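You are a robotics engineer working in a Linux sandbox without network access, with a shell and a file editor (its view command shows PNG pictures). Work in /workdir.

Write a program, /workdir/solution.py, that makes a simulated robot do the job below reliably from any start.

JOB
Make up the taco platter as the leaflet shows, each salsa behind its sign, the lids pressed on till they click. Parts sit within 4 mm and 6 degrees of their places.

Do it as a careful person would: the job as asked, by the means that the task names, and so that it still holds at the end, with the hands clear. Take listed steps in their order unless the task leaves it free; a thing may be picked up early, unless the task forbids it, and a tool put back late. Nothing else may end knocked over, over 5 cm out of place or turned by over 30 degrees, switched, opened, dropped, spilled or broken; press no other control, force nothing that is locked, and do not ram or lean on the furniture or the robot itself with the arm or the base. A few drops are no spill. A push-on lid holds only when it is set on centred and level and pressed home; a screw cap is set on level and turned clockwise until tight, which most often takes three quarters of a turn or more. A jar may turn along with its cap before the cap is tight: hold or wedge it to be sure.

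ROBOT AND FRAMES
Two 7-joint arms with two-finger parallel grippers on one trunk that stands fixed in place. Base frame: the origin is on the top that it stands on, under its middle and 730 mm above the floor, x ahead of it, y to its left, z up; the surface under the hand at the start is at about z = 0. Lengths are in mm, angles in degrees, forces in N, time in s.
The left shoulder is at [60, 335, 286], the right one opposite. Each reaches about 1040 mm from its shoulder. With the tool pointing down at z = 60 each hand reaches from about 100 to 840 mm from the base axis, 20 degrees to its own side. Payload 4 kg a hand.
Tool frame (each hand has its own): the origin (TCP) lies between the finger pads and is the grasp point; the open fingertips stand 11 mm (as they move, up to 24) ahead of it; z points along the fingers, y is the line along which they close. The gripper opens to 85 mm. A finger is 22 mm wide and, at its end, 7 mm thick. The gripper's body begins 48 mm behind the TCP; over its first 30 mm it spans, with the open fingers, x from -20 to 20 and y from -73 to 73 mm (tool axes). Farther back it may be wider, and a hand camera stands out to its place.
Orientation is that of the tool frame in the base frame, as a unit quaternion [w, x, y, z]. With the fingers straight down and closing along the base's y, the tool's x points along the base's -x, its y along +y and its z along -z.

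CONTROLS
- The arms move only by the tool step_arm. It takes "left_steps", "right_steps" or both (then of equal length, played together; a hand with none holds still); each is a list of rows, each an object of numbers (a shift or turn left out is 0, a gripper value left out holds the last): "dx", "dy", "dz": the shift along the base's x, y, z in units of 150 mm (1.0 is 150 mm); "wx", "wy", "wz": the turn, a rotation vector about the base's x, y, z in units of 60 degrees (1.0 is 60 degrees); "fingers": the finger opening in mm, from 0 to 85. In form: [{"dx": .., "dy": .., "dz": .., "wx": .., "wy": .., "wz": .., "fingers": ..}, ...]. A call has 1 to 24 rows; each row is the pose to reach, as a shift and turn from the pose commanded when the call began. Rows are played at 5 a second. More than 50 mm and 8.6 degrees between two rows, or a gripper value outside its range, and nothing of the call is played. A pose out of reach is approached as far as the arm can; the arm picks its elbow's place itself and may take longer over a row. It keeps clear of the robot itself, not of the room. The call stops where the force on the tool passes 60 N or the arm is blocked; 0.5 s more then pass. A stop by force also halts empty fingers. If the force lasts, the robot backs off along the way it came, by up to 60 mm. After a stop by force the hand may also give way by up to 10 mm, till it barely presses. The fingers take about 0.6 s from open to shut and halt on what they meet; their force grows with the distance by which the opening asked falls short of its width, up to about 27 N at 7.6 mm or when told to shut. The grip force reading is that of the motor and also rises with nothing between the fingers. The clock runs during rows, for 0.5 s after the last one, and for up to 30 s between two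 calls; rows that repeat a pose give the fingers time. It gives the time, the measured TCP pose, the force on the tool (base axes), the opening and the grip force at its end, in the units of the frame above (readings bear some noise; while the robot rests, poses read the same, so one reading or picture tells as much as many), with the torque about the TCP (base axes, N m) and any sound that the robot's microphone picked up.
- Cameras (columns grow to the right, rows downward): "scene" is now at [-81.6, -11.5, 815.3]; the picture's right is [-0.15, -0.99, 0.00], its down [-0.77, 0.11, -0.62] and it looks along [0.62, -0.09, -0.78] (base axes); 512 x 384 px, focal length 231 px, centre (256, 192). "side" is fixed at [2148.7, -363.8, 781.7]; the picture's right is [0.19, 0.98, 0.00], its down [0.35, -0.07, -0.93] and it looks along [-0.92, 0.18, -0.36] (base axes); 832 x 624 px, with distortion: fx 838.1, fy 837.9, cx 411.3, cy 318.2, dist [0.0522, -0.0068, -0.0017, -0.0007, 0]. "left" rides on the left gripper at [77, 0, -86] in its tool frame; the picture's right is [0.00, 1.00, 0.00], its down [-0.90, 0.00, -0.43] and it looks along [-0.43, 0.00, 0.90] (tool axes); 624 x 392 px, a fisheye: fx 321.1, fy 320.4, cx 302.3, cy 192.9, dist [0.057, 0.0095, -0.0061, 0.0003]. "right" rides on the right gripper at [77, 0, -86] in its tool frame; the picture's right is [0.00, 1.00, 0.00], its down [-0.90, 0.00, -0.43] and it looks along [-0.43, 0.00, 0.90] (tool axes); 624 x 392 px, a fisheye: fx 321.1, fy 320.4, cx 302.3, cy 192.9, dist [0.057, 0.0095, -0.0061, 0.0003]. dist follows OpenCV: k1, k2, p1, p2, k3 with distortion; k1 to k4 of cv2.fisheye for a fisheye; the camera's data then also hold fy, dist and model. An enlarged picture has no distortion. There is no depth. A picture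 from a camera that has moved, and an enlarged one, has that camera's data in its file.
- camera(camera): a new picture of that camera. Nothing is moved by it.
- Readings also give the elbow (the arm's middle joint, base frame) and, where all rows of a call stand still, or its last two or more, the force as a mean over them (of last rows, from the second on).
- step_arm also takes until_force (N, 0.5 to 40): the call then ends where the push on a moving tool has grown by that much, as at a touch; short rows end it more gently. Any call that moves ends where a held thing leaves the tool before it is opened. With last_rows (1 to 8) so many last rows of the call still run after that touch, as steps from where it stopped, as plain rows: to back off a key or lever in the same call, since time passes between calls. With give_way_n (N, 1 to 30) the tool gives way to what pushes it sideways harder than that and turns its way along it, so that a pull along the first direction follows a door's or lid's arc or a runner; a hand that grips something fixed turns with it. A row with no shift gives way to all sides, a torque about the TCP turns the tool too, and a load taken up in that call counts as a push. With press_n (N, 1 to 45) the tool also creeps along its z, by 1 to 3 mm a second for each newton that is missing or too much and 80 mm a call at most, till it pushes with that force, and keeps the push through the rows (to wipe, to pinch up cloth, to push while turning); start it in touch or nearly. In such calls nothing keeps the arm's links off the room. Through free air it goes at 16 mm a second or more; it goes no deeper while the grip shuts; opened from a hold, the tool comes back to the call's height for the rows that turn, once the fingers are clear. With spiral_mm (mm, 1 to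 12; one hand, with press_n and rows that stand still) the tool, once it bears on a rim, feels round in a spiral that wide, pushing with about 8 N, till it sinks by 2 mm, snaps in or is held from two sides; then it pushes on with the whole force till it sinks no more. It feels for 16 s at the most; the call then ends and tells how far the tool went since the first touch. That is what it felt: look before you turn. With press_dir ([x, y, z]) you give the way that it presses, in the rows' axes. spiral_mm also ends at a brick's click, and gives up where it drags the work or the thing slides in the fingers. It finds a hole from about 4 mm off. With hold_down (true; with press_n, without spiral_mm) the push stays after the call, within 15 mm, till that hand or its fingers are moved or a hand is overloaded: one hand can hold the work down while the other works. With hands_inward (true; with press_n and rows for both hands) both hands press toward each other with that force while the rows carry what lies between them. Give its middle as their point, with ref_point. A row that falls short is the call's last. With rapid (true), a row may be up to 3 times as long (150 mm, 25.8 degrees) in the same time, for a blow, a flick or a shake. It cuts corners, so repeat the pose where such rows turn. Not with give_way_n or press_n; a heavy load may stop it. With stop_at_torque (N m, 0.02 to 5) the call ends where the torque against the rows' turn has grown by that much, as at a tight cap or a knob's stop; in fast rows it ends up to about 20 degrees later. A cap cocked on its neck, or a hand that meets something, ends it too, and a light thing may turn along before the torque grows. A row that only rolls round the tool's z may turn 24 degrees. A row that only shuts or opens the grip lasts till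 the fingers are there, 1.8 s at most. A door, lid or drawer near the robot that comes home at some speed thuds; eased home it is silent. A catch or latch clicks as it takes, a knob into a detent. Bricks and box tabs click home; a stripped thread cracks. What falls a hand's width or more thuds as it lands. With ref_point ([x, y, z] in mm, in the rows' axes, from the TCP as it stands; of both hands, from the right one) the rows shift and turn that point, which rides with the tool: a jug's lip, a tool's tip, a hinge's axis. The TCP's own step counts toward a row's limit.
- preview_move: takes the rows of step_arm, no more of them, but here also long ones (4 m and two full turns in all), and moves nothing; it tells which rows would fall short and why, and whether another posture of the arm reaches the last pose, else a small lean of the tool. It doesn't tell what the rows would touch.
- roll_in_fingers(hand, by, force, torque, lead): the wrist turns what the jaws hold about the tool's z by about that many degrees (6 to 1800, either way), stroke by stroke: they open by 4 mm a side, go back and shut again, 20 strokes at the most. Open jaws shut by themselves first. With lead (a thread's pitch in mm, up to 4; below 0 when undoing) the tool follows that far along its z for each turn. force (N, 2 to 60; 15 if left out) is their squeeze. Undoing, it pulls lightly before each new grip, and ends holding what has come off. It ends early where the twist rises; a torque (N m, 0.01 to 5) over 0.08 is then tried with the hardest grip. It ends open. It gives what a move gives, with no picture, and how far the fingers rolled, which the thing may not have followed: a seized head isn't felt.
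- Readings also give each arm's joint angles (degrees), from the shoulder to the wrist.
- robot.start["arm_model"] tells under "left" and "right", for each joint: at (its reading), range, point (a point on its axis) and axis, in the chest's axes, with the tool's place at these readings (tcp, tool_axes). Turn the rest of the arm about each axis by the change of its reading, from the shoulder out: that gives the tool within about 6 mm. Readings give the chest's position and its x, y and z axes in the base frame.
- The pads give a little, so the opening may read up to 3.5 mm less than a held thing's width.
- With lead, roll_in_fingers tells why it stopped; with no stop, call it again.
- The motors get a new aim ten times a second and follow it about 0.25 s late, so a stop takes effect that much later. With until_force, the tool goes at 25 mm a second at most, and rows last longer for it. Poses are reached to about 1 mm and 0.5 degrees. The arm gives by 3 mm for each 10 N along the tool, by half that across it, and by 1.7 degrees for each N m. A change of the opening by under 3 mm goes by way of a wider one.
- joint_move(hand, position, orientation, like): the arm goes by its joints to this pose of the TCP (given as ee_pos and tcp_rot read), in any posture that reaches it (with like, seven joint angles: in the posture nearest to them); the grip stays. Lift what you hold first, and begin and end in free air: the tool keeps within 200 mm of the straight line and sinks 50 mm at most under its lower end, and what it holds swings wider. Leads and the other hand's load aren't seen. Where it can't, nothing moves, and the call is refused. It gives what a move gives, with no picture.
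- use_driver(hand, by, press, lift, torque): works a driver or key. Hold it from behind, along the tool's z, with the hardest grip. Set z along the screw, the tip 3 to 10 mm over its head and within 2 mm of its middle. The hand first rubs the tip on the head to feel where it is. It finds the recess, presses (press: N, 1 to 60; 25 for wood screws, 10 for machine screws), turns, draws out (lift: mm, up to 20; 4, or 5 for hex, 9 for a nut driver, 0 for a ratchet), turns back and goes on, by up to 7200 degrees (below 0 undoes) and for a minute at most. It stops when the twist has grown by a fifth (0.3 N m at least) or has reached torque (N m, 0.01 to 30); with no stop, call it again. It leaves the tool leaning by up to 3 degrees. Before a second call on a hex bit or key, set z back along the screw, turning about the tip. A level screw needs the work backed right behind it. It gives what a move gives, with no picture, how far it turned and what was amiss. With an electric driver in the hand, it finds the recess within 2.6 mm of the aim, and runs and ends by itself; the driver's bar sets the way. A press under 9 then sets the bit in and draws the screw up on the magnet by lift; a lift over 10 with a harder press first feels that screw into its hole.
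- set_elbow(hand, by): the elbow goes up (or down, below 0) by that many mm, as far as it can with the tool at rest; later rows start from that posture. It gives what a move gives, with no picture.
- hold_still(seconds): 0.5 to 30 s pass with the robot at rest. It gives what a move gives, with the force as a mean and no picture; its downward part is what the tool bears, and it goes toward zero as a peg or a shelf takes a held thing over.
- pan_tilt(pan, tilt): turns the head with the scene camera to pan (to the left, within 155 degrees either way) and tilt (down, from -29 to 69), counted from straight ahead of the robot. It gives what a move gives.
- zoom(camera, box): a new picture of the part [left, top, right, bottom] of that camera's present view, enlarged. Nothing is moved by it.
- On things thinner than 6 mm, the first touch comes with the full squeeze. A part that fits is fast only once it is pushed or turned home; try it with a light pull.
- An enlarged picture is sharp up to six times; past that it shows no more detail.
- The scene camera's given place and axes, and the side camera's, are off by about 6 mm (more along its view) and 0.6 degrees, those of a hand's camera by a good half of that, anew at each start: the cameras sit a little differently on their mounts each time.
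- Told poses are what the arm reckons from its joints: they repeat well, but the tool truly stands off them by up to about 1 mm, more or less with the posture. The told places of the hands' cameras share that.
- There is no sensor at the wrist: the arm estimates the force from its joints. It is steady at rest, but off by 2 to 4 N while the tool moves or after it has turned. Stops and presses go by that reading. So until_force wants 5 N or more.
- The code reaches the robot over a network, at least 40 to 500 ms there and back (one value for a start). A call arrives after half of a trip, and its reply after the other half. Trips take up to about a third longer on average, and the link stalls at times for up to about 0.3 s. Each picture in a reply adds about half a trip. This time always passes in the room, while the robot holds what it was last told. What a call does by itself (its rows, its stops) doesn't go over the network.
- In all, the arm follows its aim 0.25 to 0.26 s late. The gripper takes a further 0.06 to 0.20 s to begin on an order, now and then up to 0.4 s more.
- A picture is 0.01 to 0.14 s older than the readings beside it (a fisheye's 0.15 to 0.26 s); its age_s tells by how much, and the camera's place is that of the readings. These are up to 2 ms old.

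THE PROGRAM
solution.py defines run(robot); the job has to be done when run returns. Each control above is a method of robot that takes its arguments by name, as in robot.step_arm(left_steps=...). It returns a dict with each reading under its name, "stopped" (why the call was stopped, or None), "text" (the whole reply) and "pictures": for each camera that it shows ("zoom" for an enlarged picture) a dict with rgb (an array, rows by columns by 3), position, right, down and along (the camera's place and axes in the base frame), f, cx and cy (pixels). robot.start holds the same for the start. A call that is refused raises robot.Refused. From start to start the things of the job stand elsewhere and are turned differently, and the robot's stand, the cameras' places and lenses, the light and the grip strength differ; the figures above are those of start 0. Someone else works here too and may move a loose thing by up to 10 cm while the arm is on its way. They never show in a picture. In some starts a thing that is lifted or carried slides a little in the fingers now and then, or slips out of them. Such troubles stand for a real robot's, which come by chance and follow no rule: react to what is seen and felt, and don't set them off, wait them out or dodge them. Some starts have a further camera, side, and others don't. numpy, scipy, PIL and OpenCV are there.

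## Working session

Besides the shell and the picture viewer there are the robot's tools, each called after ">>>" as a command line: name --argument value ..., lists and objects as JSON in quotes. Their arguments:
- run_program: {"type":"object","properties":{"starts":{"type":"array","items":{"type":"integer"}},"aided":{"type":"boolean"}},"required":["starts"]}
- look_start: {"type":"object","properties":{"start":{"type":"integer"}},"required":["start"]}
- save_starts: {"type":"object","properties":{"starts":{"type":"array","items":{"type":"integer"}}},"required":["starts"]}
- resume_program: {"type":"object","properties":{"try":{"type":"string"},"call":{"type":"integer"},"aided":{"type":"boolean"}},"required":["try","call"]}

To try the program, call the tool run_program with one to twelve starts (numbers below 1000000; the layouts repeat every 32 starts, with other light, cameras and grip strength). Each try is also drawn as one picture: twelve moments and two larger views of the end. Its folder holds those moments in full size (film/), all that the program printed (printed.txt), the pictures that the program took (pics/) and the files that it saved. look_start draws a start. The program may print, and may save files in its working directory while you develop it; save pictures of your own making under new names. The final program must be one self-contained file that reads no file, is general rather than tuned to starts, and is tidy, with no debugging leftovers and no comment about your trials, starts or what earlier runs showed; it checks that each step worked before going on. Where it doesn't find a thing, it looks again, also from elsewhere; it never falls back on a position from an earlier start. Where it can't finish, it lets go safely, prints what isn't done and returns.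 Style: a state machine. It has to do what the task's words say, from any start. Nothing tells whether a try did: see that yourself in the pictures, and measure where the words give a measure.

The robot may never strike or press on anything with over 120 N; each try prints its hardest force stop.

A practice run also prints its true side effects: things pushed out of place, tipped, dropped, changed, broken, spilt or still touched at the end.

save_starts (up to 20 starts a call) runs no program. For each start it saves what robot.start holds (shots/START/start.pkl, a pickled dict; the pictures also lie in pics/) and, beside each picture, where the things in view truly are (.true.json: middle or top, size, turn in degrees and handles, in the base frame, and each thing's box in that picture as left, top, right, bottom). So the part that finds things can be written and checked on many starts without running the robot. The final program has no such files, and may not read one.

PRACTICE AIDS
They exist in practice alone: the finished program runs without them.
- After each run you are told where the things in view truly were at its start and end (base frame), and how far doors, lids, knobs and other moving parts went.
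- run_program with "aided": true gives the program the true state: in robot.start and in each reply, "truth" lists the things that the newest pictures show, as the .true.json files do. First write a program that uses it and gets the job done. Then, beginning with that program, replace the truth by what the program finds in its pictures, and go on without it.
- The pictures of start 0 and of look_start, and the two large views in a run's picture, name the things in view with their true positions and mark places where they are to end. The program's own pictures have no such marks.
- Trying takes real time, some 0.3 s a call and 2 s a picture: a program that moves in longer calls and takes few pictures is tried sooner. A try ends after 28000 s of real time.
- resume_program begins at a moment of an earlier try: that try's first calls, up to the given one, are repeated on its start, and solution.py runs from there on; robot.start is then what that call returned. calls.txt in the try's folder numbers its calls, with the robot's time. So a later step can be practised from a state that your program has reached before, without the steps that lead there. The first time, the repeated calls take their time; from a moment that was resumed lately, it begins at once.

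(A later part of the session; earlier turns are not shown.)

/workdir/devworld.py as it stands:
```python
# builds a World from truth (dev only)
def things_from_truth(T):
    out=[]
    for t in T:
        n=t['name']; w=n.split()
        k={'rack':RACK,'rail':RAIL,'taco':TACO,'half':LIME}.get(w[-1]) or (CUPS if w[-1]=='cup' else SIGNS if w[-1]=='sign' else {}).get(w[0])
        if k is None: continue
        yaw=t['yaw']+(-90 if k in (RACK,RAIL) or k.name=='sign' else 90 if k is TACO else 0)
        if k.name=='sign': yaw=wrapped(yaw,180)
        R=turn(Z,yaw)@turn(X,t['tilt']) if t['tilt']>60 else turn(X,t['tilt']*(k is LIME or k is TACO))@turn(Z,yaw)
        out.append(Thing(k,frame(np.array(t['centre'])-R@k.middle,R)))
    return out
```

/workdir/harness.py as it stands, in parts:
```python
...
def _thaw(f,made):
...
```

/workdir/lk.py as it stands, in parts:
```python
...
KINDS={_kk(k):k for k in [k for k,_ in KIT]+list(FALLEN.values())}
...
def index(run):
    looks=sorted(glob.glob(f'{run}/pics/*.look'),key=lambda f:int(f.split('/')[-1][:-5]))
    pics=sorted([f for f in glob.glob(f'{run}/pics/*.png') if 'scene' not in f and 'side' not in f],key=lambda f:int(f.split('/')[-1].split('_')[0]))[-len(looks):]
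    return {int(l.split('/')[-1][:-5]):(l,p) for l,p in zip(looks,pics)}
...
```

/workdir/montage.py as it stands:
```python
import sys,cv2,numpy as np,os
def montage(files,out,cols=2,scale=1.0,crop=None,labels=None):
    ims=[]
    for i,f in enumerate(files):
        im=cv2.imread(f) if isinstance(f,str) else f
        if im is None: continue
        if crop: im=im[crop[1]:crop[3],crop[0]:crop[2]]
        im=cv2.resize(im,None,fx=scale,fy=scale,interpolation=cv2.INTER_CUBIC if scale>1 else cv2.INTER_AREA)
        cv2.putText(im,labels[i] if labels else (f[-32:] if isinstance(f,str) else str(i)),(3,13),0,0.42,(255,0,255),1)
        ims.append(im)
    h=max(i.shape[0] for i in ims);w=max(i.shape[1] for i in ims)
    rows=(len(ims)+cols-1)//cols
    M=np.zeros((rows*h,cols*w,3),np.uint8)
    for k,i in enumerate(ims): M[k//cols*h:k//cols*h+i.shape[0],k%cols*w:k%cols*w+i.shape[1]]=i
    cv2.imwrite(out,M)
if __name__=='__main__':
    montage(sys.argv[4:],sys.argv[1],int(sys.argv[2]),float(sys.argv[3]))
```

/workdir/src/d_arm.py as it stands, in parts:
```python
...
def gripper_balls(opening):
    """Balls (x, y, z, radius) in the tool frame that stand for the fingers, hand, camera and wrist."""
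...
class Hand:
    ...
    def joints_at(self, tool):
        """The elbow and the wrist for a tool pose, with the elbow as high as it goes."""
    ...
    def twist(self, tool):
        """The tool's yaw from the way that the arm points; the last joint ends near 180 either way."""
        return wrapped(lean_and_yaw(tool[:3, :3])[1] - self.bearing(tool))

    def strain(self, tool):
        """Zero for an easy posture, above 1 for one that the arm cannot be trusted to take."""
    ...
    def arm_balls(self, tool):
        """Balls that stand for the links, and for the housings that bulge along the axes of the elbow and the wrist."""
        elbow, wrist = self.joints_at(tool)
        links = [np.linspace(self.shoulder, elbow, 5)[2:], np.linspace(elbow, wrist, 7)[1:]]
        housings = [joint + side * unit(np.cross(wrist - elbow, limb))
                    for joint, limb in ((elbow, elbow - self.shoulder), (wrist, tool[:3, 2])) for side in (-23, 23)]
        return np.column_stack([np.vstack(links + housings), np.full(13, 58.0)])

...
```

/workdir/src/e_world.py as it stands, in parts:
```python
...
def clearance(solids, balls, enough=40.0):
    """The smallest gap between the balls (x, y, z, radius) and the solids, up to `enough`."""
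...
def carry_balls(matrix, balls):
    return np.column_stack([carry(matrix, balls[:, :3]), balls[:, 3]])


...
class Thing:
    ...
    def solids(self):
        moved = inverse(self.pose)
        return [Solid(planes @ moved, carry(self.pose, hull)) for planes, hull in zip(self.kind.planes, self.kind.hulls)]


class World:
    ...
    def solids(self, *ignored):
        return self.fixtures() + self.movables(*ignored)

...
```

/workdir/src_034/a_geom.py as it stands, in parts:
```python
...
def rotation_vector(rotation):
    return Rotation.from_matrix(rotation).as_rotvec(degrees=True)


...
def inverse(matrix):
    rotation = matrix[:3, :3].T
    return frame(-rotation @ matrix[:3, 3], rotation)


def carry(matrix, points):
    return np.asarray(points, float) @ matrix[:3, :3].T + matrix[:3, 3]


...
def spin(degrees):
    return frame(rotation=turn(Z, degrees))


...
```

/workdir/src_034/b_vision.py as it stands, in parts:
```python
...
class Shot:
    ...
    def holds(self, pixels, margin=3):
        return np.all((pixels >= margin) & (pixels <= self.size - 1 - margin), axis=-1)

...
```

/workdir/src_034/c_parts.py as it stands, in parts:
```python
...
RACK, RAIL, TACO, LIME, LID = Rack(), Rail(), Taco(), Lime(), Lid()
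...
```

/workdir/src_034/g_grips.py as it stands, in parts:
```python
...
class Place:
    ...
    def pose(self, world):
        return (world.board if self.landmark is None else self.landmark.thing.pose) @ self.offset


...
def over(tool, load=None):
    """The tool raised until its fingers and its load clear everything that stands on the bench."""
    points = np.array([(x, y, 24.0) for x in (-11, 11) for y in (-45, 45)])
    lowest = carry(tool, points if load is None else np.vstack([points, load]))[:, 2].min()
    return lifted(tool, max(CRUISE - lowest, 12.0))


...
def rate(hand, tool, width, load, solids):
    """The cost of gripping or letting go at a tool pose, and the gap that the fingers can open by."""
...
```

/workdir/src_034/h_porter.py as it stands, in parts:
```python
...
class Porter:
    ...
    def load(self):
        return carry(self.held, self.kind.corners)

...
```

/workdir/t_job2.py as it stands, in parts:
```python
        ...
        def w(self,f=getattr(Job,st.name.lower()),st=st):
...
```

```bash
cd /workdir && cat src/i_job.py; cat harness.py t_job.py t_drop.py lk.py sh.py
```

```text
# ---------------------------------------------------------------- the job

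# What the numerical routines raise on a picture or a pose that they can make nothing of.
BAD_DATA = (ValueError, IndexError, ArithmeticError, QhullError, cv2.error)


class State(enum.Enum):
    SURVEY = enum.auto()
    CHOOSE = enum.auto()
    SEARCH = enum.auto()
    APPROACH = enum.auto()
    TAKE = enum.auto()
    HAND_OVER = enum.auto()
    PUT = enum.auto()
    RELEASE = enum.auto()
    RECOVER = enum.auto()
    INSPECT = enum.auto()
    FINISH = enum.auto()
    DONE = enum.auto()


class Job:
    """The state machine: each state is a method that returns the next state."""
    MOST_SETBACKS, MOST_INSPECTIONS = 9, 3

    def __init__(self, robot):
        self.rig = Rig(robot)
        self.hands = list(self.rig.hands.values())
        self.scout = Scout(self.rig)
        self.places, self.place, self.porter, self.lost_at = [], None, None, None
        self.setbacks, self.failed_grips = collections.Counter(), collections.defaultdict(list)
        self.inspections = 0
        self.state = State.SURVEY

    @property
    def world(self):
        return self.scout.world

    def run(self):
        while self.state is not State.DONE:
            try:
                self.state = getattr(self, self.state.name.lower())()
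            except (Setback, *BAD_DATA) as setback:
                print(f"Setback in {self.state.name}: {setback}.")
                self.state = self.after_setback()

    def after_setback(self):
        self.setbacks[self.place] += 1
        if self.state is State.FINISH:
            return State.DONE
        return State.FINISH if self.setbacks[self.place] > self.MOST_SETBACKS else State.RECOVER

    def survey(self):
        scout = self.scout
        if scout.world is None:
            scout.find_bench()
        for hand in self.hands:
            if hand not in scout.calibrated:
                scout.calibrate(hand)
        if scout.order is None:
            scout.read_leaflet(self.hands[-1 - self.setbacks[None] % 2])
        scout.take_stock(SURVEY_YAWS[0])
        if any(scout.missing(kind) for kind, _ in KIT):
            scout.take_stock(SURVEY_YAWS[1])
        self.places = platter(scout.order)
        return State.CHOOSE

    def choose(self):
        """Picks the next place, the thing for it and the way to bring it there."""
        self.porter, self.place = None, next((place for place in self.places if place.thing is None), None)
        if self.place is None:
            return State.INSPECT
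        target = self.place.pose(self.world)
        loose = [thing for thing in self.world.things if thing.kind is self.place.kind and thing.place is None]
        loose.sort(key=lambda thing: np.linalg.norm(thing.middle - target[:3, 3]) + 1000 * self.scout.doubt(thing) + 5 * thing.tilt)
        if not loose:
            return State.SEARCH
        for thing in loose:
            if thing.kind is not LID and misfit(thing, target) < 1:
                return self.fill(thing)
        for route in (self.direct_route, self.route_by_stopover):
            for thing in loose:
                self.porter = route(thing, target)
                if self.porter:
                    return State.APPROACH
        self.lost_at = loose[0].middle
        self.world.forget(loose[0])
        raise Setback(f"no hand can bring the {self.place.kind.title} to its place")

    def fill(self, thing):
        self.place.thing, thing.place = thing, self.place
        return State.CHOOSE

    def leg(self, thing, place):
        """Who brings a thing to a place: one hand, or two in turn for a thing that lies on its side."""
        world, failed = self.world, self.failed_grips[self.place]
        target, solids = place.pose(world), world.solids(thing)
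        grip = plan_grip(self.hands, thing, target, solids, failed)
        options = [Porter(self.scout, thing, place, grip, failed)] if grip else []
        if thing.tilt > 45 and thing.kind in FALLEN:
            fallen = Thing(thing.kind, thing.pose).fall()
            for giver, taker in itertools.permutations(self.hands):
                handover = Handover(world, giver, taker, fallen.kind, target, solids)
                grip = handover.pick(fallen, failed)
                options += [Giver(self.scout, thing, place, grip, failed, handover)] if grip else []
        return min(options, key=lambda porter: porter.grip.cost, default=None)

    def direct_route(self, thing, target):
        return self.leg(thing, self.place)

    def route_by_stopover(self, thing, target):
        """The first leg of a way by a spot where the thing is gripped anew: for a sign, an empty slot."""
        world, kind, solids = self.world, thing.kind, self.world.solids(thing)
        if kind in SIGNS.values():
            slots = [place.pose(world) for place in self.places if place.kind in SIGNS.values() and place.thing is None]
            return self.first_leg(thing, slots, target)
        side = np.sign(thing.middle[1] - world.board[1, 3])
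        for clutter in map(self.scout.clutter, (side, -side)):
            porter = self.first_leg(thing, bare_spots(world, kind, clutter, solids)[:12], target)
            if porter:
                return porter
        return None

    def first_leg(self, thing, spots, target):
        options = []
        for pose in spots:
            second = plan_grip(self.hands, Thing(thing.kind, pose), target, self.world.solids(thing))
            porter = second and self.leg(thing, stopover(self.world, thing.kind, pose))
            if porter:
                options.append((porter.grip.cost + second.cost + len(options), porter))
            if len(options) == 3:
                break
        return min(options, key=lambda option: option[0])[1] if options else None

    def search(self):
        """Looks for the missing thing near where it was lost, then over the whole bench from several sides."""
        scout, kind = self.scout, self.place.kind
        lost_at, self.lost_at = self.lost_at, None
        if lost_at is not None:
            seated = Thing(kind, self.place.pose(self.world))
            seated.seat = seated.pose
            if np.linalg.norm(seated.middle - lost_at) < 60 and scout.confirm(seated):
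                self.world.things.append(seated)
            else:
                scout.look_round(lost_at)
        if scout.missing(kind):
            scout.take_stock(SURVEY_YAWS[self.setbacks[self.place] % len(SURVEY_YAWS)])
        if not any(thing.kind is kind and thing.place is None for thing in self.world.things):
            scout.misses += 1
            raise Setback(f"the {kind.title} is not in sight")
        scout.misses = 0
        return State.CHOOSE

    def approach(self):
        self.porter.approach()
        return State.TAKE

    def take(self):
        self.porter.take()
        return State.HAND_OVER if isinstance(self.porter, Giver) else State.PUT

    def hand_over(self):
        giver = self.porter
        self.porter = giver.hand_over()
        self.scout.working = self.porter.hand
        giver.withdraw(giver)
        self.porter.check_grip()
        return State.PUT

    def put(self):
        self.porter.put()
        return State.RELEASE

    def release(self):
        porter, thing = self.porter, self.porter.thing
        seated = porter.release()
        if porter.place is not self.place:
            return State.CHOOSE
        if seated:
            return self.fill(thing)
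        print(f"The {thing.kind.title} is off its place and is set anew.")
        self.failed_grips[self.place].append(porter.grip)
        self.setbacks[self.place] += 1
        return State.CHOOSE if self.setbacks[self.place] <= self.MOST_SETBACKS else State.FINISH

    def recover(self):
        """Frees the hand, putting back what it holds, and strikes off the thing so that it is sought anew."""
        porter, self.porter = self.porter, None
        if porter and porter.clicked:
            self.fill(porter.thing)
            self.free_hand(porter)
        elif porter:
            self.failed_grips[self.place].append(porter.grip)
            self.free_hand(porter)
            self.lost_at = porter.thing.middle
            self.world.forget(porter.thing)
        elif self.scout.working:
            self.scout.back_off()
        if not self.places:
            return State.SURVEY
        return State.CHOOSE if self.lost_at is None else State.SEARCH

    @staticmethod
    def free_hand(porter):
        for remedy in (porter.put_back, porter.set_down):
            if porter.holding and not porter.clicked:
                try:
                    remedy()
                except Setback as setback:
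                    print(f"Setback while setting the {porter.kind.title} down: {setback}.")
        try:
            porter.let_go()
        except Setback as setback:
            print(f"Setback while letting go: {setback}.")

    def inspect(self):
        """Looks the platter over and reopens each place whose thing is seen to be off. Clicked lids stay."""
        self.inspections += 1
        world, covered = self.world, [place.landmark for place in self.places]
        covered += [place for place in self.places if place.kind is LID]
        for y in (-85.0, 85.0):
            shot = self.scout.view_area(world.on_bench(15, y, 50), (135, 110), 290.0, (-20, 0, 20))
            board = fit(BOARD, [world.masked(shot)], world.board, (2, 2, 0.7, 0.15, 0.15, 0.5), (3, 2, 1.5, 1, 0.8))
            shot.told = world.board @ inverse(board) @ shot.told
            for place in self.places:
                if place.thing and place not in covered and carry(inverse(world.board), place.thing.middle)[1] * y > 0:
                    self.reopen_if_off(place, shot)
        undone = any(place.thing is None for place in self.places)
        return State.CHOOSE if undone and self.inspections <= self.MOST_INSPECTIONS else State.FINISH

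    def reopen_if_off(self, place, shot):
        """Takes a close look at a thing that does not seem to sit right, and believes that."""
        thing, seat = place.thing, place.pose(self.world)
        with contextlib.suppress(Setback):
            measure(thing, [shot], self.world)
            if misfit(thing, seat) < 1.1:
                return
        thing.pose = thing.seat = seat
        if not self.scout.confirm(thing):
            self.world.forget(thing)
            self.lost_at = thing.middle
        if thing not in self.world.things or misfit(thing, seat) > 1.1:
            print(f"The {place.name} is off its place.")
            place.thing = thing.place = None

    def finish(self):
        if self.porter:
            self.free_hand(self.porter)
        for hand in self.hands if self.world else ():
            try:
                self.scout.park(hand)
            except Setback as setback:
                print(f"Setback while parking: {setback}.")
        undone = [place.name for place in self.places if place.thing is None] if self.places else ["the whole platter"]
        print(f"Not done: {', '.join(undone)}." if undone else "The platter is made up.")
        return State.DONE


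def run(robot):
    Job(robot).run()
# ---- dev harness (never in the final program)
import pickle, time, glob, os, io, sys
np.set_printoptions(suppress=True,precision=2,linewidth=220)
_kk=lambda k:(k.name+'F'*isinstance(k,Fallen),k.colour)
_KINDS={_kk(k):k for k in [k for k,_ in KIT]+list(FALLEN.values())}
_DEV={'n':0,'k':0}
def _reduce(self): return (_mk,(type(self).__name__,),self.__dict__)
def _key(r): return '%.1f_%.1f_%.1f'%(r['t'],r['left_ee_pos'][0],r['right_ee_pos'][1])
def _freeze(o,seen):
    if isinstance(o,Kind): return ('K',*_kk(o))
    if o is _DEV['robot']: return ('R',)
    if isinstance(o,Shot): o._blurred={}
    if type(o).__name__ in globals() and type(o) is globals()[type(o).__name__] and hasattr(o,'__dict__') and not isinstance(o,(type,Exception)):
        if hasattr(type(o),'__members__'): return ('E',type(o).__name__,o.name)
        if id(o) in seen: return ('ref',id(o))
        seen.add(id(o)); return ('O',type(o).__name__,id(o),{k:_freeze(v,seen) for k,v in o.__dict__.items() if k not in('pictures',)})
    if isinstance(o,dict): return ('D',type(o).__name__,[(_freeze(k,seen),_freeze(v,seen)) for k,v in o.items() if k not in ('pictures','truth')])
    if isinstance(o,(list,tuple,set)): return ('L',type(o).__name__,[_freeze(v,seen) for v in o])
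    if callable(o) or isinstance(o,Exception): return ('V',None)
    return ('V',o)
def _thaw(f,made):
    if f[0]=='K': return _KINDS[f[1],f[2]]
    if f[0]=='R': return _DEV['robot']
    if f[0]=='E': return globals()[f[1]][f[2]]
    if f[0]=='ref': return made[f[1]]
    if f[0]=='O':
        o=made[f[2]]=object.__new__(globals()[f[1]]); o.__dict__.update({k:_thaw(v,made) for k,v in f[3].items()}); return o
    if f[0]=='D':
        import collections
        return (collections.Counter if f[1]=='Counter' else dict)({_thaw(k,made):_thaw(v,made) for k,v in f[2]})
    if f[0]=='L': return {'list':list,'tuple':tuple,'set':set}[f[1]](_thaw(v,made) for v in f[2])
    return f[1]
def checkpoint(obj,rig,label=''):
    pickle.dump((_DEV['n'],_freeze(obj,set())),open('ck_%s.pkl'%_key(rig.readings),'wb')); print('== ck call',_DEV['n'],'t',round(rig.readings['t']),label,flush=True)
def restore(robot):
    _DEV['robot']=robot
    if robot.start['t']<0.5: return None
    me=np.array([float(v) for v in _key(robot.start).split('_')])
    c=sorted((round(float(np.abs(np.array([float(v) for v in f.split('ck_')[1][:-4].split('_')])-me).sum()),1),-os.path.getmtime(f),f) for f in glob.glob('/workdir/runs/*/ck_*.pkl'))
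    fs=[c[0][2]]; print('restored',c[0][0],fs[0],me)
    _DEV['n'],f=pickle.load(open(fs[-1],'rb')); return _thaw(f,{})
_call=Rig.call
def _logged(self,control,**a):
    try: r=_call(self,control,**a)
    except Exception as e: dbg('  refused',control,e); raise
    _DEV['n']+=1
    if r.get('truth'): _DEV['truth']=r['truth']
    if control not in('zoom','camera'):
        side=a.get('hand') or ('left' if 'left_steps' in a else 'right')
        extra=[l for l in r['text'].splitlines() if any(w in l.lower() for w in('sound','click','thud','crack','heard'))]
        with open('log.txt','a') as f: print(_DEV['n'],round(r.get('t',0),1),control,side[0],len(a.get(side+'_steps',())),{k:v for k,v in a.items() if 'steps' not in k and k not in('position','orientation','like','hand')},r.get(side+'_ee_pos'),'F',r.get(side+'_wrist_force'),'w',r.get(side+'_width'),r.get(side+'_finger_force'),'elb',np.round(r.get(side+'_elbow',0)),'j',np.round(r.get(side+'_joint angles',0)),r['stopped'],extra,file=f)
        if control=='joint_move': dbg('  unwound',_DEV['n'],np.round(r.get(side+'_joint angles',0)))
        if r['stopped'] and 'until_force' not in a or r.get('heard'): dbg('  call',_DEV['n'],r['stopped'],r.get('heard'))
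    return r
Rig.call=_logged
_look=Hand.look
def _looked(self,points=None):
    s=_look(self,points); s.id=_DEV['n']
    pickle.dump(dict(side=self.side,tool=s.tool,told=s.told.copy(),opening=self.opening,mount=self.mount.copy(),gains=self.gains,joints=self.reading('joint angles'),elbow=self.reading('elbow'),truth=_DEV.get('truth')),open('pics/%03d.look'%s.id if os.path.isdir('pics') else 'look%03d.look'%s.id,'wb')); return s
Hand.look=_looked
def mark(shot,outline,pose,color=(255,0,255)):
    imgs=_DEV.setdefault('imgs',{})
    if shot.id not in imgs:
        if len(imgs)>6: imgs.pop(min(imgs))
        imgs[shot.id]=np.clip(shot.rgb,0,255).astype(np.uint8)[:,:,::-1].copy()
    img=imgs[shot.id]; W=carry(pose,outline.point[outline.showing(carry(inverse(pose),shot.camera[:3,3]))])
    if len(W): W=W[unblocked(shot,W)]
    for u in shot.project(W): cv2.circle(img,tuple(int(v) for v in np.round(u*8)),9,color,-1,cv2.LINE_AA,3)
    cv2.imwrite('m%04d.jpg'%shot.id,img,[1,90])
def six(m): return np.r_[m[:3,3],rotation_vector(m[:3,:3])]
def vs_truth(thing):
    T=_DEV.get('truth') or []
    if not T or thing.kind is LID: return ''
    t=min(T,key=lambda t:np.linalg.norm(np.array(t['centre'])-thing.middle))
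    return 'truth %s d=%s tilt %.1f/%s'%(t['name'],(thing.middle-t['centre']).round(1),thing.tilt,t['tilt'])
def dbg(*a):
    with open('dbg.txt','a') as f: print(*a,file=f)
def vs_truth(thing):
    T=_DEV.get('truth') or []
    if not T or thing.kind is LID: return ''
    t=min(T,key=lambda t:np.linalg.norm(np.array(t['centre'])-thing.middle))
    return '| %s d=%s tilt %.1f/%s'%(t['name'],(thing.middle-t['centre']).round(1),thing.tilt,t['tilt'])
def _wrap():
    global measure
    m,sl,sp,ph,cg=measure,Porter.see_load,Porter.see_place,Porter.press_home,Porter.take
    def measure(thing,shots,world):
        b=thing.pose.copy()
        pickle.dump((_kk(thing.kind),b,thing.seat,[s.id for s in shots],world.board,[(_kk(t.kind),t.pose) for t in world.things if t is not thing]),open('in%04d_m%d.pkl'%(shots[-1].id,world.things.index(thing) if thing in world.things else 99),'wb'))
        try: return m(thing,shots,world)
        finally:
            s=world.masked(shots[-1],thing); mark(s,thing.kind.outline,thing.pose)
            dbg('  measure',s.id,thing.kind.title,six(inverse(b)@thing.pose).round(1),'merit %.2f'%judge(thing.kind,[s],thing.pose),vs_truth(thing))
    def see_load(self,shot):
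        b=self.held.copy()
        pickle.dump((_kk(self.kind),b),open('in%04d_l.pkl'%shot.id,'wb'))
        try: sl(self,shot)
        finally:
            o=self.kind.gripped(self.hand.opening); p=shot.tool@self.held; mark(shot,o,p)
            dbg('  load',shot.id,six(inverse(b)@self.held).round(1),'sup %.2f'%edge_support(o,[shot],p)[0],vs_truth(self.thing))
    def see_place(self,shots):
        place=self.place; r=sp(self,shots); l=place.landmark.thing if place.landmark else None; o=l.kind.outline if l else BOARD
        s=self.world.masked(shots[-1],l,self.thing); mark(s,o,r@inverse(place.offset),(0,255,0))
        dbg('  place',six(inverse(place.pose(self.world))@r).round(1),np.round(edge_support(o,[s],r@inverse(place.offset)),2)); return r
    def press_home(self,goal):
        a=step_between(goal,self.hand.tool)[:3].round(1); f=self.hand.force; r=ph(self,goal); dbg('  seated',a,f,step_between(goal,self.hand.tool)[:3].round(1),self.hand.rig.sounds,r); return r
    def take(self):
        g=self.grip; dbg('  grip',g.hand.side,'lean',-lean_and_yaw(g.hold[:3,:3])[0][1].round(),'cost %.1f'%g.cost,g.take_spin,g.put_spin,g.take_gap,g.put_gap,self.place.name)
        try: cg(self)
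        finally: dbg('  width',self.hand.opening,self.hand.reading('finger_force'))
    co=Porter.close_on
    def close_on(self):
        if self.origin is None: g=self.grip; dbg('  catch',g.hand.side,'lean',-lean_and_yaw(g.hold[:3,:3])[0][1].round(),'cost %.1f'%g.cost,g.take_spin,g.put_spin,self.place.name)
        try: co(self)
        finally:
            if self.origin is None: dbg('  width',self.hand.opening,self.hand.force)
    Porter.close_on=close_on
    Porter.see_load,Porter.see_place,Porter.press_home,Porter.take=see_load,see_place,press_home,take
    for st in State:
        if st is State.DONE: continue
        def w(self,f=getattr(Job,st.name.lower()),st=st):
            if st in (State.CHOOSE,State.HAND_OVER,State.PUT,State.RELEASE,State.INSPECT):
                pickle.dump((_DEV['n'],_freeze(self,set())),open('ck_%s.pkl'%_key(self.rig.readings),'wb'))
            t0=time.process_time(); n=_DEV['n']; t=self.rig.readings['t']
            if st is not State.CHOOSE: dbg(st.name,'@',n,'t',round(t))
            try: return f(self)
            except BAD_DATA: dbg(__import__('traceback').format_exc()); print('BAD DATA'); raise
            except Setback as e: dbg('  SETBACK',e); print(self.place and self.place.name,'@',_DEV['n'],end=': '); raise
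            finally:
                _DEV['cpu']=_DEV.get('cpu',0)+time.process_time()-t0
                if st is State.CHOOSE: dbg('CHOOSE @',n,'t',round(t),self.place and self.place.name,'cpu %.1f'%(time.process_time()-t0))
                if st in(State.SURVEY,State.SEARCH) and self.world:
                    dbg('  board',self.world.board[:3,3].round(1),self.scout.order,[h.mount[:3,3].round(1) for h in self.hands],self.hands[1].offset)
                    for th in self.world.things:
                        if st is State.SURVEY or th.kind is self.place.kind: dbg('   ',th.kind.title,th.middle.round(),round(th.tilt),vs_truth(th))
        setattr(Job,st.name.lower(),w)
_wrap()
def run(robot):
    w0=time.time(); job=restore(robot)
    if job:
        job.rig.readings.update(robot.start)
        for h in job.hands: h.aim=h.tool
        job.world.other_hand=[]; job.scout.misses=0
        job.failed_grips=collections.defaultdict(list,job.failed_grips)
    else: job=Job(robot)
    STOP=globals().get('STOP_AFTER')
    if STOP:
        ch=Job.choose
        Job.choose=lambda self: State.DONE if any(p.name==STOP and p.thing for p in self.places) else ch(self)
    try: job.run()
    finally: print('t',round(job.rig.readings['t']),'calls',_DEV['n'],'cpu',round(_DEV.get('cpu',0)),'real',round(time.time()-w0),'MB',__import__('resource').getrusage(0).ru_maxrss//1024)
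# ---- dev only: the harness lets go of the load in mid-carry to exercise the recovery
def _inject():
    rng=np.random.default_rng(); done=set(); take,put,run_=Porter.take,Porter.put,Hand.run; armed={}
    def take2(self):
        armed.clear()
        if self.place.name not in done and not isinstance(self,Giver) and rng.random()<DROP_P.get(self.kind.name,0):
            done.add(self.place.name); armed.update(porter=self,phase='rise' if rng.random()<0.2 else 'wait')
        take(self)
    def put2(self):
        if armed.get('phase')=='wait': armed['phase']='travel'
        try: put(self)
        finally: armed.clear()
    def run2(self,poses,fingers=None):
        p=armed.get('porter')
        if p and p.hand is self and p.holding and armed['phase']!='wait':
            k=len(poses)-1 if armed['phase']=='rise' else int(rng.integers(0,len(poses)))
            armed.clear(); poses=list(poses[:k+3]); lead=poses[:max(0,k-18)]; poses=poses[len(lead):]; k-=len(lead)
            if lead: self.play(lead,rest=0)
            w=p.kind.width
            rows=[dict(zip(("dx","dy","dz","wx","wy","wz"),map(float,step_between(self.aim,q)/ROW_UNITS)),fingers=float(w+5 if i>=k else w-p.kind.squeeze)) for i,q in enumerate(poses+poses[-1:])]
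            self.rig.call('step_arm',**{self.side+'_steps':rows}); self.aim=self.tool; self.set_fingers(w-p.kind.squeeze)
            dbg('  DROP',p.kind.title,self.tool[:3,3].round())
            raise Setback('TEST DROP')
        run_(self,poses,fingers)
    Porter.take,Porter.put,Hand.run=take2,put2,run2
DROP_P=dict(rack=0.4,rail=0.4,taco=0.3,lime=0.4,cup=0.3,lid=0.3,sign=0.3)
_inject()
from geofit import *
import functools
np.set_printoptions(suppress=True,precision=2,linewidth=200)
_kk=lambda k:(k.name+'F'*isinstance(k,Fallen),k.colour)
KINDS={_kk(k):k for k in [k for k,_ in KIT]+list(FALLEN.values())}
@functools.cache
def index(run):
    looks=sorted(glob.glob(f'{run}/pics/*.look'),key=lambda f:int(f.split('/')[-1][:-5]))
    pics=sorted([f for f in glob.glob(f'{run}/pics/*.png') if 'scene' not in f and 'side' not in f],key=lambda f:int(f.split('/')[-1].split('_')[0]))[-len(looks):]
    return {int(l.split('/')[-1][:-5]):(l,p) for l,p in zip(looks,pics)}
@functools.cache
def cams(run):
    out={}
    def walk(f):
        if isinstance(f,tuple) and f and f[0]=='O' and f[1]=='Hand': out[f[3]['side'][1]]=f[3]['camera_in_tool'][1]
        if isinstance(f,dict): f=list(f.values())
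        if isinstance(f,(tuple,list)):
            for v in f: walk(v)
    walk(pickle.load(open(glob.glob(run+'/ck_*.pkl')[0],'rb'))); return out
def shot_of(run,i,blinds=True):
    l,p=index(run)[i]; d=pickle.load(open(l,'rb'))
    s=Shot(loadpic(p),d['mount'],d['gains']); s.tool=d['tool']; s.id=i; s.opening=d['opening']; s.side=d['side']; s.truth=d['truth']
    assert abs(np.linalg.norm(s.told[:3,3]-s.tool[:3,3])-115.4)<6,(l,p)
    s.told=d['told'] if 'told' in d else s.tool@cams(run)[s.side]
    if blinds: s.blinds=[hull_planes(carry(s.tool,h)) for h in gripper_hulls(s.opening+3.4,1.2)]
    return s
def world_of(run,f):
    k,pose,seat,ids,board,things=pickle.load(open(f,'rb'))
    w=World(board); w.things=[Thing(KINDS[a],p) for a,p in things]; t=Thing(KINDS[k],pose); t.seat=seat; w.things.append(t)
    return w,t,[shot_of(run,i) for i in ids]
def versus(thing,s):
    T=[t for t in s.truth or [] if thing.kind.name in t['name'] and (thing.kind.colour or '') in t['name']]
    if not T: return None
    t=min(T,key=lambda t:np.linalg.norm(np.array(t['centre'])-thing.middle)); p=Thing(thing.kind,thing.pose); p.restore()
    return thing.middle-t['centre'],p.tilt,t['tilt']
from lk import *
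from montage import montage
import os
R=sys.argv[1]; ims=[]; ids=[int(a) for a in sys.argv[4:]]
for i in ids:
    f=f'{R}/m{i:04d}.jpg'
    ims.append(cv2.imread(f) if os.path.exists(f) else np.clip(shot_of(R,i).rgb,0,255).astype(np.uint8)[:,:,::-1].copy())
montage(ims,'view/a.png',int(sys.argv[2]),float(sys.argv[3]),labels=[str(i) for i in ids])
```

```bash
cd /workdir && for s in 133; do echo "=== $s"; grep -nE "SETBACK|DROP|^CHOOSE|^SEARCH|call [0-9]" runs/039_start$s/dbg.txt | head -90; done; sed -n 1,70p runs/039_start133/dbg.txt | cut -c1-200
```

```text
=== 133
23:  SETBACK no hand can bring the rack to its place
24:CHOOSE @ 41 t 81 rack cpu 3.5
26:SEARCH @ 48 t 116
30:  SETBACK no hand can bring the rack to its place
31:CHOOSE @ 55 t 126 rack cpu 3.2
33:SEARCH @ 62 t 139
37:CHOOSE @ 69 t 150 rack cpu 0.1
40:  SETBACK the rack cannot be gripped as planned
42:SEARCH @ 73 t 160
46:CHOOSE @ 79 t 172 rack cpu 0.2
54:  DROP rack [528. -26. 130.]
55:  SETBACK TEST DROP
57:SEARCH @ 94 t 201
60:CHOOSE @ 98 t 206 rack cpu 0.0
75:CHOOSE @ 118 t 242 rail cpu 0.0
83:  DROP rail [546. -18. 124.]
84:  SETBACK TEST DROP
86:SEARCH @ 133 t 269
87:  SETBACK the rail is not in sight
90:CHOOSE @ 152 t 307 rail cpu 0.0
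91:SEARCH @ 152 t 307
92:  SETBACK the rail is not in sight
95:CHOOSE @ 168 t 344 rail cpu 0.0
96:SEARCH @ 168 t 344
97:  SETBACK the rail is not in sight
100:CHOOSE @ 184 t 371 rail cpu 0.0
101:SEARCH @ 184 t 371
105:CHOOSE @ 200 t 400 rail cpu 0.0
124:CHOOSE @ 225 t 437 taco 1 cpu 0.0
132:  DROP taco [ 562. -106.  152.]
133:  SETBACK TEST DROP
135:SEARCH @ 240 t 461
140:CHOOSE @ 244 t 466 taco 1 cpu 0.1
155:CHOOSE @ 266 t 501 taco 1 cpu 0.0
170:CHOOSE @ 287 t 532 taco 2 cpu 0.0
178:  call 299 stopped in row 9 (right hand): the held thing left the tool; the commanded pose is now the measured one None
179:  SETBACK the right arm was stopped (stopped in row 9 (right hand): the held thing left the tool; the commanded pose is now the measured one)
181:SEARCH @ 301 t 555
185:  SETBACK no hand can bring the taco to its place
186:CHOOSE @ 318 t 584 taco 2 cpu 11.9
188:SEARCH @ 326 t 613
193:CHOOSE @ 348 t 662 taco 2 cpu 2.0
198:  SETBACK the taco is not seen where it was
200:SEARCH @ 357 t 679
203:  SETBACK the taco is not in sight
207:CHOOSE @ 382 t 728 taco 2 cpu 0.0
208:SEARCH @ 382 t 728
210:  SETBACK the taco is not in sight
214:CHOOSE @ 400 t 765 taco 2 cpu 0.0
215:SEARCH @ 400 t 765
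222:CHOOSE @ 418 t 804 taco 2 cpu 2.3
226:  SETBACK the taco is not seen where it was
228:SEARCH @ 424 t 816
233:CHOOSE @ 444 t 852 taco 2 cpu 0.9
240:  SETBACK the fingers met something at the taco
242:SEARCH @ 452 t 866
248:  SETBACK the taco is not in sight
252:CHOOSE @ 483 t 921 taco 2 cpu 0.0
253:SEARCH @ 483 t 921
256:  SETBACK the taco is not in sight
260:CHOOSE @ 503 t 964 taco 2 cpu 0.0
261:SEARCH @ 503 t 964
267:CHOOSE @ 521 t 994 taco 2 cpu 2.2
270:  SETBACK the taco is not seen where it was
SURVEY @ 0 t 0
  measure 41 rail [-0.4  0.1 -0.1 -0.1 -0.  -0. ] merit 0.27 | black salsa rail d=[-0.9 -0.8  0. ] tilt 0.1/0
  board [572.5 -17.1  28. ] ['red', 'green', 'orange', 'white'] [array([ 1.8,  3.2, -4.7]), array([ 0.4, -1.7,  2.7])] [-0.27 -0.4   0.  ]
    rack [ 295. -306.   25.] 5 | steel taco rack d=[-0.1 -1.3 -0. ] tilt 4.8/4
    rail [387. -18.  19.] 0 | black salsa rail d=[-0.9 -0.8  0. ] tilt 0.1/0
    taco [ 615. -417.   38.] 0 | beef taco d=[-0.1 -0.7 -0.5] tilt 0.0/0
    taco [ 614. -337.   37.] 0 | beef taco d=[ 0.2 -0.8 -0.5] tilt 0.0/0
    taco [ 614. -257.   38.] 0 | beef taco d=[-0.2 -0.9 -0.4] tilt 0.0/0
    lime [ 505. -507.   12.] 0 | lime half d=[-0.  -0.8  0. ] tilt 0.0/0
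    lime [ 588. -497.   12.] 0 | lime half d=[-0.6 -0.9  0. ] tilt 0.0/0
    lid [383. 305.  18.] 0 
    lid [471. 217.  18.] 0 
    lid [472. 306.  18.] 0 
    lid [383. 217.  18.] 0 
    red cup [562. 218.  33.] 0 | red salsa cup d=[ 0.4 -1.  -0.1] tilt 0.1/0
    green cup [647. 218.  33.] 0 | green salsa cup d=[ 0.3 -0.9 -0. ] tilt 0.1/0
    orange cup [566. 326.  30.] 2 | orange salsa cup d=[-0.9 -1.5 -3.5] tilt 1.7/0
    white cup [455. 476.  21.] 0 | white salsa cup d=[1.4 0.1 0. ] tilt 0.1/0
    red sign [557. 398.  34.] 0 | red salsa sign d=[ 0.5 -0.7 -0.1] tilt 0.0/0
    green sign [406. 398.  34.] 0 | green salsa sign d=[ 0.2 -0.  -0. ] tilt 0.0/0
    orange sign [632. 398.  34.] 0 | orange salsa sign d=[ 0.7 -0.6 -0. ] tilt 0.0/0
    white sign [481. 398.  34.] 0 | white salsa sign d=[ 0.1 -0.3 -0. ] tilt 0.0/0
  SETBACK no hand can bring the rack to its place
CHOOSE @ 41 t 81 rack cpu 3.5
RECOVER @ 46 t 111
SEARCH @ 48 t 116
  measure 55 rack [-0.3  0.3 -0.4  0.1 -0.  -0.1] merit 0.38 | steel taco rack d=[-0.2  0.  -2.1] tilt 4.8/4
  board [572.5 -17.1  28. ] ['red', 'green', 'orange', 'white'] [array([ 1.8,  3.2, -4.7]), array([ 0.4, -1.7,  2.7])] [-0.27 -0.4   0.  ]
    rack [ 295. -305.   23.] 5 | steel taco rack d=[-0.2  0.  -2.1] tilt 4.8/4
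  SETBACK no hand can bring the rack to its place
CHOOSE @ 55 t 126 rack cpu 3.2
RECOVER @ 60 t 135
SEARCH @ 62 t 139
  measure 69 rack [ 0.   0.4  0.4 -0.4 -0.2  0.1] merit 0.41 | steel taco rack d=[-0.1 -0.3 -1. ] tilt 4.2/4
  board [572.5 -17.1  28. ] ['red', 'green', 'orange', 'white'] [array([ 1.8,  3.2, -4.7]), array([ 0.4, -1.7,  2.7])] [-0.27 -0.4   0.  ]
    rack [ 295. -305.   24.] 4 | steel taco rack d=[-0.1 -0.3 -1. ] tilt 4.2/4
CHOOSE @ 69 t 150 rack cpu 0.1
APPROACH @ 69 t 150
  measure 72 rack [-0.1  0.1 -0.6  0.5 -0.1 -0.1] merit 0.44 | steel taco rack d=[-0.  -0.2 -1.6] tilt 4.6/4
  SETBACK the rack cannot be gripped as planned
RECOVER @ 72 t 158
SEARCH @ 73 t 160
  measure 79 rack [0.4 0.2 0.1 0.3 0.3 0.2] merit 0.41 | steel taco rack d=[ 0.1 -0.7 -1.3] tilt 4.4/4
  board [572.5 -17.1  28. ] ['red', 'green', 'orange', 'white'] [array([ 1.8,  3.2, -4.7]), array([ 0.4, -1.7,  2.7])] [-0.27 -0.4   0.  ]
    rack [ 295. -306.   24.] 4 | steel taco rack d=[ 0.1 -0.7 -1.3] tilt 4.4/4
CHOOSE @ 79 t 172 rack cpu 0.2
APPROACH @ 79 t 172
  measure 82 rack [-0.1 -0.2  0.5 -0.2 -0.  -0. ] merit 0.32 | steel taco rack d=[-0.1 -0.6 -0.8] tilt 4.2/4
  measure 85 rack [ 0.2 -0.1  1.1 -0.3 -0.1  0.2] merit 0.37 | steel taco rack d=[-0.1 -0.8  0.3] tilt 3.9/4
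TAKE @ 85 t 184
  grip right lean -18.0 cost 13.6 0.0 0.0 9.0 9.0 rack
  width 34.3 23.0
PUT @ 90 t 194
  DROP rack [528. -26. 130.]
  SETBACK TEST DROP
RECOVER @ 92 t 198
SEARCH @ 94 t 201
  board [572.5 -17.1  28. ] ['red', 'green', 'orange', 'white'] [array([ 1.8,  3.2, -4.7]), array([ 0.4, -1.7,  2.7])] [-0.27 -0.4   0.  ]
    rack [ 473. -114.   44.] 0 | steel taco rack d=[-0.5 -1.  -0.5] tilt 0.1/0
CHOOSE @ 98 t 206 rack cpu 0.0
APPROACH @ 98 t 206
  measure 101 rack [ 0.7  0.1 -0.1 -0.3 -0.2 -0.1] merit 0.49 | steel taco rack d=[ 0.2 -0.9 -0.6] tilt 0.3/0
  measure 104 rack [0.1 0.1 0.2 0.1 0.1 0.1] merit 0.42 | steel taco rack d=[ 0.3 -0.9 -0.4] tilt 0.2/0
TAKE @ 104 t 221
  grip left lean -0.0 cost 0.4 0.0 0.0 9.0 9.0 rack
  width 34.3 23.8
PUT @ 109 t 230
  load 111 [ 0.3 -0.2  0.   0.1  0.  -0. ] sup 0.71 | steel taco rack d=[ 1.1 -0.8 -0.4] tilt 0.2/0
  place [ 0.7  0.2  0.  -0.  -0.  -0.1] [  0.72 460.  ]
  load 113 [ 0.2 -0.   0.   0.1 -0.1 -0.1] sup 0.71 | steel taco rack d=[ 0.7 -0.3 -0.6] tilt 0.3/0
```

```bash
cd /workdir && ls runs/039_start133 | grep -v -E "^(m[0-9]|in[0-9]|ck_)"; cat p1.py; cat geofit.py | head -40
```

```text
calls.txt
dbg.txt
film
film.png
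log.txt
pics
printed.txt
solution.py
from geofit import *
from devlib import truth
import time
exec(open('devworld.py').read())
class R: pass
def setup(i):
    r=R(); r.start=pickle.load(open(f'shots/{i}/start.pkl','rb')); job=Job(r); T=truth(i)
    b=[t for t in T if 'board' in t['name']][0]
    w=World(frame(b['centre'],turn(Z,wrapped(b['yaw']-90,180)))); w.things=things_from_truth(T)
    w.leaflet=frame(w.on_bench(-260,0,3),turn(Y,-30))
    w.things+=[Thing(LID,frame(w.on_bench(x,y,12))) for x in (-188,-100) for y in (235,322)]
    job.scout.world=w; job.places=platter(SALSAS)
    def clutter(side):
        P=[w.on_bench(x,y)[:2] for x in np.arange(-240,131,5) for y in (-460,460)]+[w.on_bench(x,y)[:2] for x in (-240,130) for y in np.arange(-460,461,5)]
        P+=[w.on_bench(x,y)[:2] for x in np.arange(-110,111,5) for y in (-170,170)]+[w.on_bench(x,y)[:2] for x in (-110,110) for y in np.arange(-170,171,5)]
        P+=[w.on_bench(x,y+d)[:2] for x in np.arange(10,71,5) for y in (-240,-320,-400) for d in (-16,16)]+[w.on_bench(x,y)[:2] for x in (-165,-90,-15,60) for y in np.arange(385,446,5)]
        for t in w.things: P+=list(carry(t.pose,t.kind.outline.point)[:,:2])
        P=np.array(P); P=P[(P[:,1]-w.board[1,3])*side>-10]
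        return np.column_stack([P,np.full(len(P),30),np.zeros(len(P))])
    job.scout.clutter=clutter
    return job,w
if __name__=='__main__':
  for i in map(int,sys.argv[1:]):
    job,w=setup(i); t0=time.time(); line=[]
    for n in range(30):
        try: st=job.choose()
        except Setback as e: st=None
        if st is State.INSPECT: break
        p=job.place
        if st is not State.APPROACH:
            line.append(p.kind.name+(':absent' if st else ':NONE')); p.thing=Thing(p.kind,p.pose(w)); p.thing.place=p; w.things.append(p.thing); continue
        po=job.porter; g=po.grip; t=po.thing
        if g.cost>8 or po.place is not p or isinstance(po,Giver):
            x=''
            if isinstance(po,Giver):
                c,tool=po.handover.catch(g.hold); o=c.hand; ot=tool@inverse(g.hold)@po.kind.own@spin(c.take_spin)@c.hold
                x='H(%.0f l%.0f tw%.0f/%.0f)'%(c.cost,-lean_and_yaw(c.hold[:3,:3])[0][1],g.hand.twist(tool),o.twist(ot))
            line.append(p.kind.name[:3]+':%s%.0f/%.0f'%(g.hand.side[0].upper(),-lean_and_yaw(g.hold[:3,:3])[0][1],g.cost)+x+('' if po.place is p else '>%s'%(po.place.offset[:2,3].round())))
        t.pose=po.place.pose(w)
        if po.place is p: t.place=p; p.thing=t
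    print(i,w.board[:2,3],' '.join(line),round(time.time()-t0),flush=True)
import glob,sys,pickle
from devlib import loadpic
for f in sorted(glob.glob('/workdir/src/[a-z]_*.py')): exec(compile(open(f).read(),f,'exec'))
def draw(shot,outline,pose,scale=1,color=(255,0,255),img=None):
    img=shot.rgb.astype(np.uint8)[:,:,::-1].copy() if img is None else img
    idx=outline.showing(carry(inverse(pose),shot.camera[:3,3]))
    W=carry(pose,outline.point[idx])
    for pl in shot.blinds: W=W[~hidden_by(pl,shot.camera[:3,3],W)]
    for u in shot.project(W):
        if np.all(np.abs(u)<3000): cv2.circle(img,tuple(int(v) for v in np.round(u*8)),10,color,-1,cv2.LINE_AA,3)
    return img
def geofit(build,par,free,shots,reaches,verbose=True,cutmin=0.25):
    """build(par)->(outline, posefn(shot), mountfn(shot)); free: name->sigma"""
    names=list(free); p0=dict(par); par=dict(par)
    for reach in reaches:
        o,posef,mountf=build(par); C=[]
        for s in shots:
            s.mount=mountf(s); C.append(find_edges(s,o,posef(s),reach))
        def res(b):
            o,posef,mountf=b; out=[]
            for s,(i,f,n,c) in zip(shots,C):
                out.append(np.sum((s.pixels(carry(inverse(s.told@mountf(s))@posef(s),o.point[i]))-f)*n,1))
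            return np.concatenate(out)
        con=np.concatenate([c[3] for c in C]); w0=con**2/(con**2+8**2)
        r0=res(build(par)); J=[]
        for k in names:
            q=dict(par); q[k]+=0.02; J.append((res(build(q))-r0)/0.02)
        J=np.array(J).T; d=np.zeros(len(names)); S=np.array([free[k] for k in names]); off=np.array([par[k]-p0[k] for k in names])
        for it in range(8):
            r=r0+J@d; cut=max(cutmin,reach*0.35); w=w0/(1+(r/cut)**2)**2/0.5**2
            H=J.T@(J*w[:,None])+np.diag(1/S**2)
            d=-np.linalg.solve(H,J.T@(w*r0)+off/S**2)
        for k,v in zip(names,d): par[k]+=v
    r=r0+J@d
    if verbose:
        sd=np.sqrt(np.diag(np.linalg.inv(H)))
        print('n',len(r),'median',np.median(np.abs(r[con>6])).round(3),' '.join(f'{k}={par[k]:.2f}({s:.2f})' for k,s in zip(names,sd)))
    o,posef,mountf=build(par)
    for s in shots: s.mount=mountf(s)
    return par,o,posef
```

```bash
cd /workdir && cat > ck.py <<'EOF'
from lk import *
import os,time
_src=open('harness.py').read()
_DEV={'n':0}; _KINDS=KINDS
exec(_src[_src.index('def _thaw'):_src.index('def checkpoint')])
def job_at(run,n):
    """the checkpoint with the greatest call number <= n"""
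    best=None
    for f in glob.glob(run+'/ck_*.pkl'):
        k,fr=pickle.load(open(f,'rb'))
        if k<=n and (best is None or k>best[0]): best=(k,fr)
    class R: pass
    _DEV['robot']=R()
    print('ck',best[0]); return _thaw(best[1],{})
def six(m): return np.r_[m[:3,3],rotation_vector(m[:3,:3])]
EOF
cat > q1.py <<'EOF'
from ck import *
j=job_at('runs/039_start133',41); w=j.world
print('leaflet',six(w.leaflet),'board',six(w.board))
t=[t for t in w.things if t.kind is RACK][0]; print(six(t.pose))
target=j.places[0].pose(w); solids=w.solids(t)
for hand in j.hands:
  for base,hold in holds(RACK,RACK.grip_at):
    for sp in (0,180):
        tool=t.pose@spin(sp)@hold; high=over(tool)
        put=[round(rate(hand,target@spin(s)@hold,34,carry(inverse(hold),RACK.corners),solids)[0],1) for s in (0,180)]
        if hand.side=='right' or hand.strain(tool)<1.2:
            e,wr=hand.joints_at(tool); e2,wr2=hand.joints_at(high)
            print(hand.side,hold[:3,3].round(),sp,'strain %.2f %.2f'%(hand.strain(tool),hand.strain(high)),'span',round(np.linalg.norm(wr-hand.shoulder)),round(np.linalg.norm(wr2-hand.shoulder)),'tw',round(hand.twist(tool)),'arm',round(clearance(solids,np.vstack([hand.arm_balls(tool),hand.arm_balls(high)]))),'grip',round(clearance(solids,carry_balls(tool,gripper_balls(50)))),np.round(rate(hand,tool,34,None,solids),1),put)
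EOF
python q1.py; python sh.py runs/039_start133 2 0.7 55 72
```

```text
ck 41
leaflet [292.12   7.58   5.06  -0.38 -29.81  -1.24] board [572.5  -17.12  28.     0.     0.     0.16]
[ 296.22 -306.43    9.73    3.1    -4.25  -79.92]
right [  0. -33.  31.] 0 strain 2.41 1.81 span 185 223 tw -88 arm 40 grip 17 [inf  0.] [np.float64(0.0), 1.5]
right [  0. -33.  31.] 180 strain 1.37 0.94 span 250 277 tw 91 arm 40 grip 16 [inf  0.] [np.float64(0.0), 1.5]
right [ 0. 33. 31.] 0 strain 1.37 0.94 span 250 277 tw -89 arm 40 grip 16 [inf  0.] [np.float64(0.0), 2.5]
right [ 0. 33. 31.] 180 strain 2.41 1.81 span 185 223 tw 92 arm 40 grip 4 [inf  0.] [np.float64(0.0), 2.5]
right [ -2. -33.  32.] 0 strain 2.39 1.79 span 187 224 tw -99 arm 40 grip 18 [inf  0.] [np.float64(0.0), 1.8]
right [ -2. -33.  32.] 180 strain 1.32 0.90 span 253 279 tw 100 arm 40 grip 16 [inf  0.] [np.float64(0.0), 1.8]
right [-2. 33. 32.] 0 strain 1.35 0.93 span 251 277 tw -97 arm 40 grip 16 [inf  0.] [np.float64(0.0), 2.8]
right [-2. 33. 32.] 180 strain 2.35 1.76 span 189 226 tw 103 arm 40 grip 16 [inf  0.] [np.float64(0.0), 2.8]
right [  2. -33.  32.] 0 strain 2.35 1.76 span 189 226 tw -77 arm 40 grip 18 [inf  0.] [np.float64(0.0), 1.2]
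right [  2. -33.  32.] 180 strain 1.35 0.93 span 251 277 tw 83 arm 40 grip 16 [inf  0.] [np.float64(0.0), 1.2]
right [ 2. 33. 32.] 0 strain 1.32 0.90 span 253 279 tw -80 arm 40 grip 16 [inf  0.] [np.float64(0.0), 2.1]
right [ 2. 33. 32.] 180 strain 2.39 1.79 span 187 224 tw 81 arm 40 grip -5 [inf  0.] [np.float64(0.0), 2.1]
right [ -3. -33.  33.] 0 strain 2.28 1.73 span 194 227 tw -110 arm 36 grip 17 [inf  0.] [np.float64(0.0), 2.0]
right [ -3. -33.  33.] 180 strain 1.21 0.82 span 260 284 tw 107 arm 40 grip 16 [inf  0.] [np.float64(0.0), 2.0]
right [-3. 33. 33.] 0 strain 1.27 0.88 span 256 280 tw -105 arm 40 grip 16 [inf  0.] [np.float64(0.0), 3.0]
right [-3. 33. 33.] 180 strain 2.20 1.66 span 198 232 tw 113 arm 40 grip 18 [inf  0.] [np.float64(0.0), 3.0]
right [  3. -33.  33.] 0 strain 2.20 1.66 span 198 232 tw -67 arm 40 grip 18 [inf  0.] [np.float64(0.0), 1.0]
right [  3. -33.  33.] 180 strain 1.27 0.88 span 256 280 tw 75 arm 40 grip 16 [inf  0.] [np.float64(0.0), 1.0]
right [ 3. 33. 33.] 0 strain 1.21 0.82 span 260 284 tw -73 arm 40 grip 16 [inf  0.] [np.float64(0.0), 1.8]
right [ 3. 33. 33.] 180 strain 2.28 1.73 span 194 227 tw 70 arm 36 grip -13 [inf  0.] [np.float64(0.0), 1.8]
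right [ -4. -33.  34.] 0 strain 2.10 1.63 span 205 234 tw -119 arm 25 grip 8 [inf  0.] [np.float64(0.0), 2.3]
right [ -4. -33.  34.] 180 strain 1.05 0.70 span 270 292 tw 114 arm 40 grip 16 [inf  0.] [np.float64(0.0), 2.3]
right [-4. 33. 34.] 0 strain 1.13 0.79 span 265 286 tw -112 arm 40 grip 16 [inf  0.] [np.float64(0.0), 3.3]
right [-4. 33. 34.] 180 strain 1.99 1.52 span 211 241 tw 122 arm 40 grip 18 [inf  0.] [np.float64(0.0), 3.3]
right [  4. -33.  34.] 0 strain 1.99 1.52 span 211 241 tw -58 arm 40 grip 18 [inf  0.] [np.float64(0.0), 0.7]
right [  4. -33.  34.] 180 strain 1.13 0.79 span 265 286 tw 68 arm 40 grip 16 [inf  0.] [np.float64(0.0), 0.7]
right [ 4. 33. 34.] 0 strain 1.05 0.70 span 270 292 tw -66 arm 40 grip 16 [inf  0.] [np.float64(0.0), 1.5]
right [ 4. 33. 34.] 180 strain 2.10 1.63 span 205 234 tw 61 arm 25 grip -23 [inf  0.] [np.float64(0.0), 1.5]
```

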